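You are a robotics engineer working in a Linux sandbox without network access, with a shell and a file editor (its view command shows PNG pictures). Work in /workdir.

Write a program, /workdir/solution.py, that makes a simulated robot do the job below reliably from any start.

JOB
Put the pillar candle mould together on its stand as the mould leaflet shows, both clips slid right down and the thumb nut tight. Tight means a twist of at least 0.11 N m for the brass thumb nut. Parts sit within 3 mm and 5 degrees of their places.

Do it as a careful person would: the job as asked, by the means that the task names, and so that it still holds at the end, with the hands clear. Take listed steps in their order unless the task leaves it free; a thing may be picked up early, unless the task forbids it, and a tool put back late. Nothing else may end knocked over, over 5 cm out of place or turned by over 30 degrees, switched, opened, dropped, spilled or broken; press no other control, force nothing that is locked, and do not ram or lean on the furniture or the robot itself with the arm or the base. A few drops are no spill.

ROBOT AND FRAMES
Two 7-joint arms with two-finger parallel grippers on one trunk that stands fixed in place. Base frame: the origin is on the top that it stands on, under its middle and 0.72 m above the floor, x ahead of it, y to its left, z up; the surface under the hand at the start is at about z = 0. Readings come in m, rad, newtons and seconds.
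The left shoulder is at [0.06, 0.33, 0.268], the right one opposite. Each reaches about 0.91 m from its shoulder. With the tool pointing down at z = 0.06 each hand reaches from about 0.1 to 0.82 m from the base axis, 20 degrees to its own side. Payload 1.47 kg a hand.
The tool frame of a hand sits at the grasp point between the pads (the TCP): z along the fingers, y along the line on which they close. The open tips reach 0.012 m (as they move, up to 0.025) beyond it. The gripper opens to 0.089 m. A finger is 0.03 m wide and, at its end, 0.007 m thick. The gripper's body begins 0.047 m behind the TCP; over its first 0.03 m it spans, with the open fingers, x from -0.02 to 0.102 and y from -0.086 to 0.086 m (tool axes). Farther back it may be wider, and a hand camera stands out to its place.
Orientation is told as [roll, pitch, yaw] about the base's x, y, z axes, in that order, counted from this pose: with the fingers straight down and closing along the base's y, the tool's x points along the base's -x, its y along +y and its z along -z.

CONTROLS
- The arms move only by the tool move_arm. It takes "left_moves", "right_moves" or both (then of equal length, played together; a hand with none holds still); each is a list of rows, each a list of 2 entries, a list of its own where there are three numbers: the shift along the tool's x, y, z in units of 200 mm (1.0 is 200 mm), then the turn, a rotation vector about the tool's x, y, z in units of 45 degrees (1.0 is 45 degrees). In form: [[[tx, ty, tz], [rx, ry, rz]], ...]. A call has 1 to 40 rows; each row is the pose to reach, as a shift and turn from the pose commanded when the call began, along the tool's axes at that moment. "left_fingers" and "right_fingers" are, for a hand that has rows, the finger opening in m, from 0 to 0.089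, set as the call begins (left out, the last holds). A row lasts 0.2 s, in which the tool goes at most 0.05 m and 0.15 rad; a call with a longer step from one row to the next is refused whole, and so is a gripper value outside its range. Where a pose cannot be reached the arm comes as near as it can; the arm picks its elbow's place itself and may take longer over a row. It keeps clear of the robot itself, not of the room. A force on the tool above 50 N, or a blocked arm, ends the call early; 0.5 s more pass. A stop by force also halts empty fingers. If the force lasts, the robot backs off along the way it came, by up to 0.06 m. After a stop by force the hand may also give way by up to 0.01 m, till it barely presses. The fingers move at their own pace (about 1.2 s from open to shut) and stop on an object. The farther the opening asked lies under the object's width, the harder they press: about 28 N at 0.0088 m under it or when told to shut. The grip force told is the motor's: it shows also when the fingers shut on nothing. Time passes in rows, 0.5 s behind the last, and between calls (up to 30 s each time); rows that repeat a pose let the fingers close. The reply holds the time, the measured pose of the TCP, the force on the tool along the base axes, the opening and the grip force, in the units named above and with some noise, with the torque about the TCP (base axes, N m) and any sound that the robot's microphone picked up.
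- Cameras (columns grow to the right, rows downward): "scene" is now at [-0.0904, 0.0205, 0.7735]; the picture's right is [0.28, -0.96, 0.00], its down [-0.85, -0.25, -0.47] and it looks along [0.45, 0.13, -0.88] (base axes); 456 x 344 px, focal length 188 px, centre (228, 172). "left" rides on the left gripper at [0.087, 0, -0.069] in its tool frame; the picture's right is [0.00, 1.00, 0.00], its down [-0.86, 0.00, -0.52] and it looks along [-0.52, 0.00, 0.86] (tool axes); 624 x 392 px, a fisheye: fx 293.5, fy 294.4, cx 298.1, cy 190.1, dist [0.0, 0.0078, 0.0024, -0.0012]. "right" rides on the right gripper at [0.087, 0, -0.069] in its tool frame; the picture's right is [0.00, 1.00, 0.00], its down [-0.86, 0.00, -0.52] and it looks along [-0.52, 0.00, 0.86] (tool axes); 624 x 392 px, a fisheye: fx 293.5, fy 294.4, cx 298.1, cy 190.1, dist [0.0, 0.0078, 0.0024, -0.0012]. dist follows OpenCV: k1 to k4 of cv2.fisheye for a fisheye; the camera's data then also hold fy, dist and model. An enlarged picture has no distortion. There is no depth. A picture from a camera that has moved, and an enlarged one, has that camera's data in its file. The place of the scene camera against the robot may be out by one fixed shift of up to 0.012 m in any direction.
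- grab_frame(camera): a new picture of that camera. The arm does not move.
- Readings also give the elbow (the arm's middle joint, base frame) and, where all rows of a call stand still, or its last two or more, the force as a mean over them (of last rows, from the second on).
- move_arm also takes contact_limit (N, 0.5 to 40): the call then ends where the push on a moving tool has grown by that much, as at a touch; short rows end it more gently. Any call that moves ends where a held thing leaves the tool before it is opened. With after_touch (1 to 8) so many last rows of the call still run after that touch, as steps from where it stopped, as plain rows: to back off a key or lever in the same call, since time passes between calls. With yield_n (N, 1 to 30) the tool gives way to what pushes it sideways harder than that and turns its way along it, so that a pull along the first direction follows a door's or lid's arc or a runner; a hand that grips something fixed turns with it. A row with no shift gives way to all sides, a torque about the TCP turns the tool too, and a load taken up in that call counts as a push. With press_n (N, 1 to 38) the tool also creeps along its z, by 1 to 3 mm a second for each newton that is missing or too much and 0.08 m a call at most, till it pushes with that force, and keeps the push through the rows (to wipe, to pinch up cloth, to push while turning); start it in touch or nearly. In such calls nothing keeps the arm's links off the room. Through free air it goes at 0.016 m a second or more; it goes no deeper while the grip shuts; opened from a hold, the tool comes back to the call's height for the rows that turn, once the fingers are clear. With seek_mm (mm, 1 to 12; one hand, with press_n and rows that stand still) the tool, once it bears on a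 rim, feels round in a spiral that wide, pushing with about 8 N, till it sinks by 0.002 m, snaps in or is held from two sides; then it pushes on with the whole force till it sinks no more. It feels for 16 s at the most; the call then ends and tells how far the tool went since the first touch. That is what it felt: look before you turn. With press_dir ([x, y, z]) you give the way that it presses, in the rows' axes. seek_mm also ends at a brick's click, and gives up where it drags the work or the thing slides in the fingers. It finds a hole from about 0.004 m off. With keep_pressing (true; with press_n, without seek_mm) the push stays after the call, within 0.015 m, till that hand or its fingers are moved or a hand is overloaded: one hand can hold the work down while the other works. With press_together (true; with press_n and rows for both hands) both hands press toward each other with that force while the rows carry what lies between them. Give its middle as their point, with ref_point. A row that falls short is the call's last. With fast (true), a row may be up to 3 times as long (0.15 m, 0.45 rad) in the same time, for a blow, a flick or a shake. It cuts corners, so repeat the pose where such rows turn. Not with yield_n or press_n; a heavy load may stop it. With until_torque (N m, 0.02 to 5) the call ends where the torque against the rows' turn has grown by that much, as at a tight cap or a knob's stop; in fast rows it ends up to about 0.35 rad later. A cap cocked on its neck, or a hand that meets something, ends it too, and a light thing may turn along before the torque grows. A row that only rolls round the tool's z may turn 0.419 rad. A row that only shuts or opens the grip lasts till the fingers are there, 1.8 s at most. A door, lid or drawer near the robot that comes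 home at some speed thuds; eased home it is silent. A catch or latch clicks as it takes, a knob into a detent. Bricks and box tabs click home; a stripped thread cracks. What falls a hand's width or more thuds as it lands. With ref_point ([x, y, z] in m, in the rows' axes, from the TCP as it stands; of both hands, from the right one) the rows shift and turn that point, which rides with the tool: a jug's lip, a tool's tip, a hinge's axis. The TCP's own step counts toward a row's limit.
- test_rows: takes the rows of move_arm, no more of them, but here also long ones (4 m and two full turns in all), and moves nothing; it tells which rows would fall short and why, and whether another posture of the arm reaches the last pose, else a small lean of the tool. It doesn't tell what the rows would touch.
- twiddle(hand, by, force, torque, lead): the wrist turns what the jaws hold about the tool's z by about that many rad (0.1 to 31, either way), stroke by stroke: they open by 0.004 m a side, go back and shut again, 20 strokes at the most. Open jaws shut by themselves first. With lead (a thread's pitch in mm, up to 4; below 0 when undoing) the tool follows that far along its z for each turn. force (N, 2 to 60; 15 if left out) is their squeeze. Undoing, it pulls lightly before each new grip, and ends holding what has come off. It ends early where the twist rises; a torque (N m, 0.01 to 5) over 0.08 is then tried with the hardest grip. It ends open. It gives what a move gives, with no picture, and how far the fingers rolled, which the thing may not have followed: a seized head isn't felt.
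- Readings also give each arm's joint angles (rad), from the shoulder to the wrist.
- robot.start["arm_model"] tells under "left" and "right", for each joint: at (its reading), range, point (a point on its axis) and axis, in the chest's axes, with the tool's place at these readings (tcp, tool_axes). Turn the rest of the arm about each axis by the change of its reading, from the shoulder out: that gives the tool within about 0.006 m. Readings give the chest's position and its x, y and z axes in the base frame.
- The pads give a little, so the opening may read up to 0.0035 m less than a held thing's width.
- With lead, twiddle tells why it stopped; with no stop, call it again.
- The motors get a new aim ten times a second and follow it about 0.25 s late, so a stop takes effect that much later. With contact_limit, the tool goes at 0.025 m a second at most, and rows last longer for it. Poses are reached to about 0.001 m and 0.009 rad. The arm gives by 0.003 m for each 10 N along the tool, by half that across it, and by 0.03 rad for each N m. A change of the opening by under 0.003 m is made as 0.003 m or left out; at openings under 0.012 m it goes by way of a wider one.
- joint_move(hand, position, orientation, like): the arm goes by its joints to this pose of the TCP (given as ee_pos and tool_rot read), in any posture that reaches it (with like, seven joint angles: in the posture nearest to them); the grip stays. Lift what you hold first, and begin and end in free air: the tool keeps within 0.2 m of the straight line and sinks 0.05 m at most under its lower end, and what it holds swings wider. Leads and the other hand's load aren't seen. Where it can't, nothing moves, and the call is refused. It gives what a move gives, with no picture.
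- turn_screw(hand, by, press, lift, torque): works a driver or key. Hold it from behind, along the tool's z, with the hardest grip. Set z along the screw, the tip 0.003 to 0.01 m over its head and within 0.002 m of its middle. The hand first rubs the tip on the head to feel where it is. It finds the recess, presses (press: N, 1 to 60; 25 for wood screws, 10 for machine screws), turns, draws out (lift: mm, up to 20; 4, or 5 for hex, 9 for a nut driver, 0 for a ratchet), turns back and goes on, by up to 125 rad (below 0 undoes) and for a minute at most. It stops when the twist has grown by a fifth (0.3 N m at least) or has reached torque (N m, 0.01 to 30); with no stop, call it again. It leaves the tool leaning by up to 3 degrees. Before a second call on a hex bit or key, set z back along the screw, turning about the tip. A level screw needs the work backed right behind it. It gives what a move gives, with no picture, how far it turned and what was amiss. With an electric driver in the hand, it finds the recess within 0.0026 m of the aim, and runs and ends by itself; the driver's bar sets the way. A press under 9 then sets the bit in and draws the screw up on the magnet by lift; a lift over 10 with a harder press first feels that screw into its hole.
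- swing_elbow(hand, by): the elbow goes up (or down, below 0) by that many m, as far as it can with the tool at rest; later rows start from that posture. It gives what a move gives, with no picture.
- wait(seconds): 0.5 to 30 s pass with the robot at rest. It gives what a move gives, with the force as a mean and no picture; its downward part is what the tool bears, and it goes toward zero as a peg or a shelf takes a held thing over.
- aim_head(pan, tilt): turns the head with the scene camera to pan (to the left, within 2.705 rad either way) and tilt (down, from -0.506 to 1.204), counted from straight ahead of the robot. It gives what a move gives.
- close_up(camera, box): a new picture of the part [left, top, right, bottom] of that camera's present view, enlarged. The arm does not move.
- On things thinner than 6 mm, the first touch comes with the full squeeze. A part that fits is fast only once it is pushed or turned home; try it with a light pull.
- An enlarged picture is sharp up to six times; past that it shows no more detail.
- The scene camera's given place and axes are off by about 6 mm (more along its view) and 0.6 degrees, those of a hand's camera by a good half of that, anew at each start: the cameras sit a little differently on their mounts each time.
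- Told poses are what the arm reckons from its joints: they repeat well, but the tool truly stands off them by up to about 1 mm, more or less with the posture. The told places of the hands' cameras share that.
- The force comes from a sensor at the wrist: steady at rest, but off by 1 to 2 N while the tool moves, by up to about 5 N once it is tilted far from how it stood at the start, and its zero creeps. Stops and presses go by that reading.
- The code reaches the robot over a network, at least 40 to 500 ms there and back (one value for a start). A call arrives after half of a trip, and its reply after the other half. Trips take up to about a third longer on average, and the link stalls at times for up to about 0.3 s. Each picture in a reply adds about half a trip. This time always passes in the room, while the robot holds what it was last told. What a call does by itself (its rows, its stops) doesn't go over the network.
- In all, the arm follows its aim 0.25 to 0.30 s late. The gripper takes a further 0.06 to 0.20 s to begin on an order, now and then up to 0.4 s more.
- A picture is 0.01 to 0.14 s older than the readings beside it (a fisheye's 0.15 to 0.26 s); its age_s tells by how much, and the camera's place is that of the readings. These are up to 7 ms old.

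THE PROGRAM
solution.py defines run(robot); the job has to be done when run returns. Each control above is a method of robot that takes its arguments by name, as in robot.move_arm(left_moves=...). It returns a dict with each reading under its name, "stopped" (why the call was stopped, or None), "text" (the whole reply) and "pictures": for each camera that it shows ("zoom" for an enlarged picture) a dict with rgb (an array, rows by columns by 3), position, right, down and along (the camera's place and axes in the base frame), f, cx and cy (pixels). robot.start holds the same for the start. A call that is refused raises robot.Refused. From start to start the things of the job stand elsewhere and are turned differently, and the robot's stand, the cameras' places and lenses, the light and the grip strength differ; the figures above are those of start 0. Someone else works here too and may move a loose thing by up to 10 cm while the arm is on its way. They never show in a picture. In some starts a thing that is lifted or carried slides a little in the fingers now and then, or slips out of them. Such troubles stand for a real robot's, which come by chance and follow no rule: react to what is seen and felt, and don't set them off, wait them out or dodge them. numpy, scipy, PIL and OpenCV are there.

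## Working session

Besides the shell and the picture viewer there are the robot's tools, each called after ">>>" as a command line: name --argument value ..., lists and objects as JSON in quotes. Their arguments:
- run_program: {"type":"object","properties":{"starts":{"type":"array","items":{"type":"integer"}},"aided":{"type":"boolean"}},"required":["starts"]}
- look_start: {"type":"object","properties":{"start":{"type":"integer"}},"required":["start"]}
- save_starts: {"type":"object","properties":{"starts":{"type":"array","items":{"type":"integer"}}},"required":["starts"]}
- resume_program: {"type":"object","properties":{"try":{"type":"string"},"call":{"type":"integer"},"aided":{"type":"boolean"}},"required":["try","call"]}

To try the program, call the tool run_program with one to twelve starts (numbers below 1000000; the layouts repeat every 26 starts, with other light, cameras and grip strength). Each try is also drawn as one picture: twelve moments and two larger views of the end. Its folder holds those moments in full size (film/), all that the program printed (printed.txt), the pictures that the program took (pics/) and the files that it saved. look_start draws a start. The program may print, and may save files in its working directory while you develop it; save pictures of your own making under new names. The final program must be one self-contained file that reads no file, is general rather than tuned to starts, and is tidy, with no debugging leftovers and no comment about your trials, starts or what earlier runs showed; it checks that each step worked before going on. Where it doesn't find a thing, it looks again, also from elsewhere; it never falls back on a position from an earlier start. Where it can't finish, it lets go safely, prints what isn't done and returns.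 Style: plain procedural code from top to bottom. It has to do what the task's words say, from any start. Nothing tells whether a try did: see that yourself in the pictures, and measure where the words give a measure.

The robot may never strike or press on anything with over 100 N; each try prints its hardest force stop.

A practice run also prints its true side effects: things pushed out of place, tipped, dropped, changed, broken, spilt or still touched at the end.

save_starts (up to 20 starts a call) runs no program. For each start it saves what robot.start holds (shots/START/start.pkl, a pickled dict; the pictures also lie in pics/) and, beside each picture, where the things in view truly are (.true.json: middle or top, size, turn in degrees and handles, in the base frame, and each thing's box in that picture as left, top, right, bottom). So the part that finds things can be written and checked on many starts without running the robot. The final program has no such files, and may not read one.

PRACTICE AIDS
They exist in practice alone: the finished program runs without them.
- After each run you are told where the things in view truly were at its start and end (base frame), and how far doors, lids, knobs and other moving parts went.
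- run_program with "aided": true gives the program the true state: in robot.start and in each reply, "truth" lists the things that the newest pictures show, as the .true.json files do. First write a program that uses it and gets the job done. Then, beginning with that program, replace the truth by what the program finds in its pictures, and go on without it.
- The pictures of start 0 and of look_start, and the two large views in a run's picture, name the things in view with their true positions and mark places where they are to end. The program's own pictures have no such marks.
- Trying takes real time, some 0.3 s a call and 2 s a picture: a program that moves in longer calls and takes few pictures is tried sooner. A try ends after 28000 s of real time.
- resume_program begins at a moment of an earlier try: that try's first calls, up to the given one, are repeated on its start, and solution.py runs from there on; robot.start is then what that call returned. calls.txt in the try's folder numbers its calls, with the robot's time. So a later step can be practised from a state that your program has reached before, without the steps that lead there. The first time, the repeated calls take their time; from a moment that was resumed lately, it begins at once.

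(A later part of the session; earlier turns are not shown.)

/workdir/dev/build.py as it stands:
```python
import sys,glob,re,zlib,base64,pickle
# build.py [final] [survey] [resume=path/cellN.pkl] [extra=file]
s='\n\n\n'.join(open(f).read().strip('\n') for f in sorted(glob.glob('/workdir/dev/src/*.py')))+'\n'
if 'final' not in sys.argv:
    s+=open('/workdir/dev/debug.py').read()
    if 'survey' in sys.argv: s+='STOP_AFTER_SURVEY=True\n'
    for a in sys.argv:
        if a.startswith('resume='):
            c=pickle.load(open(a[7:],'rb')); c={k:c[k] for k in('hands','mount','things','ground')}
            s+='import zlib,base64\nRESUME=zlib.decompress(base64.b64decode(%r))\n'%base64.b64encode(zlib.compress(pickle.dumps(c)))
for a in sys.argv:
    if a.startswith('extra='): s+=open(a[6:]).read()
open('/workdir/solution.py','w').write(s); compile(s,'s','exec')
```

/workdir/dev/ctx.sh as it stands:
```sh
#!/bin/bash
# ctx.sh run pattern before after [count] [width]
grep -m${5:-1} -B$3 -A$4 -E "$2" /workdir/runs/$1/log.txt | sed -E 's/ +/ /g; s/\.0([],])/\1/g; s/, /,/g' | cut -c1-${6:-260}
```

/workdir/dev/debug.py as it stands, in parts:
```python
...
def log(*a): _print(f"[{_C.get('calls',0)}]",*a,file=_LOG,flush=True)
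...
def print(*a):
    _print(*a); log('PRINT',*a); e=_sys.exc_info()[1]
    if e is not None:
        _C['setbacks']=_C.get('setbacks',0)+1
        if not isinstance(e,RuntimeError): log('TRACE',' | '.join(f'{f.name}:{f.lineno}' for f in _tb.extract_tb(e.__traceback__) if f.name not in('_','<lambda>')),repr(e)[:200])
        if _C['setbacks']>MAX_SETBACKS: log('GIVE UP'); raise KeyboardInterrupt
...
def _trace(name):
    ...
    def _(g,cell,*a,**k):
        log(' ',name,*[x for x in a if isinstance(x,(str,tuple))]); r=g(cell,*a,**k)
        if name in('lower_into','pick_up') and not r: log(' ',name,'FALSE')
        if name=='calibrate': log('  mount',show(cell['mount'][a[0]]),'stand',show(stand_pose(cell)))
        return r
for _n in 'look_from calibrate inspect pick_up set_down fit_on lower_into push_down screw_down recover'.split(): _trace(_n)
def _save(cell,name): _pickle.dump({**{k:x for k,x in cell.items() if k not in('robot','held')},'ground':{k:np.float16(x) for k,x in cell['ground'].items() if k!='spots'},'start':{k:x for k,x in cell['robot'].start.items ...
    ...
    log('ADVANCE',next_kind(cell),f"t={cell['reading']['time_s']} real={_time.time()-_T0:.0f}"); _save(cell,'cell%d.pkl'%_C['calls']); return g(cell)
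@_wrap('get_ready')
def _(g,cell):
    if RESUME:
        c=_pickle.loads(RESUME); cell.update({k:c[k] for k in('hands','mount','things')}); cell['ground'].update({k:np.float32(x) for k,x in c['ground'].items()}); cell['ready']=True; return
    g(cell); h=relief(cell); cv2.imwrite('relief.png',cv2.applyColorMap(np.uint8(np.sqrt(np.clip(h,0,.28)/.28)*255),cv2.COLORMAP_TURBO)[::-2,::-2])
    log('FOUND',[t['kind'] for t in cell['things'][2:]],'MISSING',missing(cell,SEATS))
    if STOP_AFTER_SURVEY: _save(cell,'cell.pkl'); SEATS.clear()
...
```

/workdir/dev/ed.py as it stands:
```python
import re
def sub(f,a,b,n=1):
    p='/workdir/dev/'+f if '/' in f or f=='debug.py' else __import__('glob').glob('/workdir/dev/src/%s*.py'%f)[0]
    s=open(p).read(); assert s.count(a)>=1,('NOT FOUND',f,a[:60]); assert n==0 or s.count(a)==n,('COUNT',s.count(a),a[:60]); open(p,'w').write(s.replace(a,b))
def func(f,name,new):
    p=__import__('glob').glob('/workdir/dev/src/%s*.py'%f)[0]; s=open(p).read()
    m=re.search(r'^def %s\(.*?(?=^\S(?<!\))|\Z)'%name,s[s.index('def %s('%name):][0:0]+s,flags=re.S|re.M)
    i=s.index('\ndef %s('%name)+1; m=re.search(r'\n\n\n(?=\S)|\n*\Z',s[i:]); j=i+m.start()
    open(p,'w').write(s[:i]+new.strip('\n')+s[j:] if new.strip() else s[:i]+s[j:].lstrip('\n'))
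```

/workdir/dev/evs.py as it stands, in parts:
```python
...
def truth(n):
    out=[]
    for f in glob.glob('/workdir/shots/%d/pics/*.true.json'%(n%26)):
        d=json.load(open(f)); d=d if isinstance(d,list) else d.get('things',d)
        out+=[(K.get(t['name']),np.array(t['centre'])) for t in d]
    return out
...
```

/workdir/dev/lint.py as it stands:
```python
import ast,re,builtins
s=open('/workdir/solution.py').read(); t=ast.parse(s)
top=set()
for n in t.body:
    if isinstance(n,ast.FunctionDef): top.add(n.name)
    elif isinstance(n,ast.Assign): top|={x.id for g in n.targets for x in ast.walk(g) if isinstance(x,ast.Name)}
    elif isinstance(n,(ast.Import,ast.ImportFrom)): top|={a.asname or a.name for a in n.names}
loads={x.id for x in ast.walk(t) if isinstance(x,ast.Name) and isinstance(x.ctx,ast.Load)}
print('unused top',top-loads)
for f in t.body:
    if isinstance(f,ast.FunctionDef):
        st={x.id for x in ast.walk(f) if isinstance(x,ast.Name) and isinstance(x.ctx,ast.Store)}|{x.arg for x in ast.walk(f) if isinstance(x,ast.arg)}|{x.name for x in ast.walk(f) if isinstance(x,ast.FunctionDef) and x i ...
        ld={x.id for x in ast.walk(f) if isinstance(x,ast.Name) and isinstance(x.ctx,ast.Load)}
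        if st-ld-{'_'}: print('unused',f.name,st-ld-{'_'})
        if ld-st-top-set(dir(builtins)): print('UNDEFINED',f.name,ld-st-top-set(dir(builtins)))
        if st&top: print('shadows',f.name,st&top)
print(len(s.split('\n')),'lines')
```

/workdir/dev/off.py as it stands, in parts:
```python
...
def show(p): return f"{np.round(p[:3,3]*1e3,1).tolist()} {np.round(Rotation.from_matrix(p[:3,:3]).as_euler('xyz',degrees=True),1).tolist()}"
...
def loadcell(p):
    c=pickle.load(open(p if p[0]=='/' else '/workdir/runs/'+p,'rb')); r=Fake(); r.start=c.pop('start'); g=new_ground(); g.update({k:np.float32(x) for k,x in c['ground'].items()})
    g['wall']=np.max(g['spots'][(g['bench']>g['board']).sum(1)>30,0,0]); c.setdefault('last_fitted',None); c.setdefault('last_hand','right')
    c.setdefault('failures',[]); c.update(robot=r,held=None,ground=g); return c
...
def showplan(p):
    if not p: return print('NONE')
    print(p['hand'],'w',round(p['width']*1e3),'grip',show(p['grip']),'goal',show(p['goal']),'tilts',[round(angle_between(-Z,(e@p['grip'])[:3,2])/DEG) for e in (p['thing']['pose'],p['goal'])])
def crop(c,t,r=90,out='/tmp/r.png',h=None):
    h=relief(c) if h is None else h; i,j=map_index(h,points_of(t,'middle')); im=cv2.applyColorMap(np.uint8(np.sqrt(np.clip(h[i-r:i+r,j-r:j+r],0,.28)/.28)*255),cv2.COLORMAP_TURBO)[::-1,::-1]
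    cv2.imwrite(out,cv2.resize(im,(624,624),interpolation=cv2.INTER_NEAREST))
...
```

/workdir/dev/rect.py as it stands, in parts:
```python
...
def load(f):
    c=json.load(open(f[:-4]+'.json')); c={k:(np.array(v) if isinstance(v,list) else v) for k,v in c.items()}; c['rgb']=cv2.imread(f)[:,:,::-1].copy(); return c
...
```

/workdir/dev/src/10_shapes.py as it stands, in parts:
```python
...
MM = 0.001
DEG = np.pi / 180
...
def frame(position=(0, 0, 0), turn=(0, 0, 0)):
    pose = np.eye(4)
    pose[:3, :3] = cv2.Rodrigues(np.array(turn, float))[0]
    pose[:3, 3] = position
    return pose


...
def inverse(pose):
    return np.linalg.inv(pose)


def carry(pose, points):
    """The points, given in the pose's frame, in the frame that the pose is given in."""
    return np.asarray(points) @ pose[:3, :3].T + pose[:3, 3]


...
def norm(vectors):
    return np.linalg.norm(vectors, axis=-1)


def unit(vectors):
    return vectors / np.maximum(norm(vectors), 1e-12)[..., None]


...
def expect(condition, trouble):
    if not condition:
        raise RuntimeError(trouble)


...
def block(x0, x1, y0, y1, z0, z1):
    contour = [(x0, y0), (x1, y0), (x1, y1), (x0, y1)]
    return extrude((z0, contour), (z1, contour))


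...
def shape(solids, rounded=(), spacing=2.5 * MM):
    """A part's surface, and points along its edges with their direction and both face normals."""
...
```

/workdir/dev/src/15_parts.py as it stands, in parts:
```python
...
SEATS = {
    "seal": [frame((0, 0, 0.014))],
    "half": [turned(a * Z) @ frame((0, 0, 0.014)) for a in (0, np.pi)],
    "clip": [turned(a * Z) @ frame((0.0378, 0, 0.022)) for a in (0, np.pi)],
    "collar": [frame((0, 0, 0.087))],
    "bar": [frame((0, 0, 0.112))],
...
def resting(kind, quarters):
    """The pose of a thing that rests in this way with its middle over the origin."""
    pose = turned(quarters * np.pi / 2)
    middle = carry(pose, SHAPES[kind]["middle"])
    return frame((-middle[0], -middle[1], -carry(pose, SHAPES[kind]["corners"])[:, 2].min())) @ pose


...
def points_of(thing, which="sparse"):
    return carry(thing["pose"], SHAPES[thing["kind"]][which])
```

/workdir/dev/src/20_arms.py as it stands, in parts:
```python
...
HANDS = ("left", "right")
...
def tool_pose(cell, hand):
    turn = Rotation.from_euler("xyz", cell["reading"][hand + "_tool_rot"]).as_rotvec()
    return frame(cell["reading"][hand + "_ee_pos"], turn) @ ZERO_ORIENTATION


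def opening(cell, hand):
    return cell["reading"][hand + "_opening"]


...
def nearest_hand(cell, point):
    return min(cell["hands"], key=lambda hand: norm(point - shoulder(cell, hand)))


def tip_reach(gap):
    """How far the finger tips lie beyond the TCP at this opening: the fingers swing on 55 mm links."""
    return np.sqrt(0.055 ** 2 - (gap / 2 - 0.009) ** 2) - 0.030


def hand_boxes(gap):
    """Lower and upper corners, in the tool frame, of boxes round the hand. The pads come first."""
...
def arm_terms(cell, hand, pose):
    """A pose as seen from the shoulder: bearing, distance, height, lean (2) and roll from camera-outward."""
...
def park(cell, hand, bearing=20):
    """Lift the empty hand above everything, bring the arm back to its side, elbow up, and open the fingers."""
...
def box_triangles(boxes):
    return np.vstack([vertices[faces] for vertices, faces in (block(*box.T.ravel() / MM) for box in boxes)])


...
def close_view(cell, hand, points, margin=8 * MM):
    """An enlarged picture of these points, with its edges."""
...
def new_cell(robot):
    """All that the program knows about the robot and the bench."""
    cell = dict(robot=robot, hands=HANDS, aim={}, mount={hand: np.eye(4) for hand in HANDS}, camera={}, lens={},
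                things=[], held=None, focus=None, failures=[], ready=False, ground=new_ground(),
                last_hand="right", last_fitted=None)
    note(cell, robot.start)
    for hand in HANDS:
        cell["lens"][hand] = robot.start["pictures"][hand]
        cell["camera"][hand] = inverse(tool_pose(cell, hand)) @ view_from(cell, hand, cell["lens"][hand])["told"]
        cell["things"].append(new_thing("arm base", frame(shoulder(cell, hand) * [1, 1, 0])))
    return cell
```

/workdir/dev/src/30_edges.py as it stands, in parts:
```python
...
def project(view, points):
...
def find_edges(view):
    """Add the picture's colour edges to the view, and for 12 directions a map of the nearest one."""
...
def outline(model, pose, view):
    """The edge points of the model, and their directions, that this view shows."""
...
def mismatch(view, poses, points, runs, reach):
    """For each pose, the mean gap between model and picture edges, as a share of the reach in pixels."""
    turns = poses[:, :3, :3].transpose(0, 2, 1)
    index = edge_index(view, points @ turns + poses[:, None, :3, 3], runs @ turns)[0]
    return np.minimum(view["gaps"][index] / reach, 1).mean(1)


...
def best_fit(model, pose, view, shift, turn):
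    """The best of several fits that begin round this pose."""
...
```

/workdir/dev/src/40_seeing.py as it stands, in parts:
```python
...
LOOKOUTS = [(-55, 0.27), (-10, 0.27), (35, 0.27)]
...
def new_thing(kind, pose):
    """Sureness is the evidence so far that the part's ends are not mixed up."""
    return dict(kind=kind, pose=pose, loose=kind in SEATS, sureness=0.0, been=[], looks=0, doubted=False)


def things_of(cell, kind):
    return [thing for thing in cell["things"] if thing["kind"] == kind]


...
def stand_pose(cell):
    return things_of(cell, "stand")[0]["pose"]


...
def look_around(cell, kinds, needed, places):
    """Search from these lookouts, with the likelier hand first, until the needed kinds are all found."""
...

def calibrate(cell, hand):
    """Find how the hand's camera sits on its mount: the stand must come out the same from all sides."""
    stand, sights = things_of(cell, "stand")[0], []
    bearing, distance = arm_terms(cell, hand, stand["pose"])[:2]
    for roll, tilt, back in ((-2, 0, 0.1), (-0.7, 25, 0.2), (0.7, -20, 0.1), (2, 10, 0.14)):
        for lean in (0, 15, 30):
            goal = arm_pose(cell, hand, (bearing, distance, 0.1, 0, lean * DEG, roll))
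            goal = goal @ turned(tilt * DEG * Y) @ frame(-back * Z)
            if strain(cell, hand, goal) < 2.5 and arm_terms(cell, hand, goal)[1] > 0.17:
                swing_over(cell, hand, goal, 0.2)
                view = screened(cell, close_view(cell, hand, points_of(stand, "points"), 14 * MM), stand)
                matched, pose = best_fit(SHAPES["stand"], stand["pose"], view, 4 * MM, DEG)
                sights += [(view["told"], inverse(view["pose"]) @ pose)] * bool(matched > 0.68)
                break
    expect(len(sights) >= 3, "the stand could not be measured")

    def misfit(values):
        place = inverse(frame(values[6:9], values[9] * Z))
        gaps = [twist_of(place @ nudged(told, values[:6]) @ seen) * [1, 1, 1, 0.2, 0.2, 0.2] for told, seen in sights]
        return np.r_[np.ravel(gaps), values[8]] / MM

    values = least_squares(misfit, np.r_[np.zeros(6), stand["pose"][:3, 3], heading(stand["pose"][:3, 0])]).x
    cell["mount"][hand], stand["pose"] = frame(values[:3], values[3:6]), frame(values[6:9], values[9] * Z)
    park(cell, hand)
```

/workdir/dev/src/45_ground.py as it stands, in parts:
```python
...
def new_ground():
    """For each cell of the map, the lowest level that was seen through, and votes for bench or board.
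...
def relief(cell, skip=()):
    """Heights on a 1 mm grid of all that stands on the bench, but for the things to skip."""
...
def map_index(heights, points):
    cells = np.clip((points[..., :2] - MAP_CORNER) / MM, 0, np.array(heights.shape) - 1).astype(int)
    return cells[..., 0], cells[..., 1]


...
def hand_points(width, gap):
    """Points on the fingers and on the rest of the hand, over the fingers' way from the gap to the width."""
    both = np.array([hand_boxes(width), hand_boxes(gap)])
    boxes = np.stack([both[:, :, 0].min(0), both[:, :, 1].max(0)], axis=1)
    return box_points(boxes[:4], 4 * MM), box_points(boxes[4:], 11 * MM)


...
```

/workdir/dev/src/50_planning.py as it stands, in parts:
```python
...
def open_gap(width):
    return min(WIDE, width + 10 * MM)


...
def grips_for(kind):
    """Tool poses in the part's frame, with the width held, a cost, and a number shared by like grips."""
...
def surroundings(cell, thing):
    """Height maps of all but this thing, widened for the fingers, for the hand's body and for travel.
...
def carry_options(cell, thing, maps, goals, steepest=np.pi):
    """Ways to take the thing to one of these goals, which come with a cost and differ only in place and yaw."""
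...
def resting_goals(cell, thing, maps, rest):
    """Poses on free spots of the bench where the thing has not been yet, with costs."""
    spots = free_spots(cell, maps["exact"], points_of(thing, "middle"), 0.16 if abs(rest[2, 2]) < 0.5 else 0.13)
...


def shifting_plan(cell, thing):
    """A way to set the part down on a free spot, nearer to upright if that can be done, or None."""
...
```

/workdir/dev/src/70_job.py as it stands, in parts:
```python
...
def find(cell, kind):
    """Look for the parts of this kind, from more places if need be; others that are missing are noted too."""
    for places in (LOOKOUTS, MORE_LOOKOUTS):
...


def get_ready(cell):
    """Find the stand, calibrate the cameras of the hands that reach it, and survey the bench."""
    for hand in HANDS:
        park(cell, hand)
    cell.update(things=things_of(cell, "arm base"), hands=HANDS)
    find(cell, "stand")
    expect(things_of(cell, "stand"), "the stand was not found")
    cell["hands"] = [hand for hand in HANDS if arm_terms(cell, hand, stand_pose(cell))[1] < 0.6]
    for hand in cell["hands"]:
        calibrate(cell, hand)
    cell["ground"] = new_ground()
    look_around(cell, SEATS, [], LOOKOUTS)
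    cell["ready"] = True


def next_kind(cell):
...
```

View /tmp/a.png

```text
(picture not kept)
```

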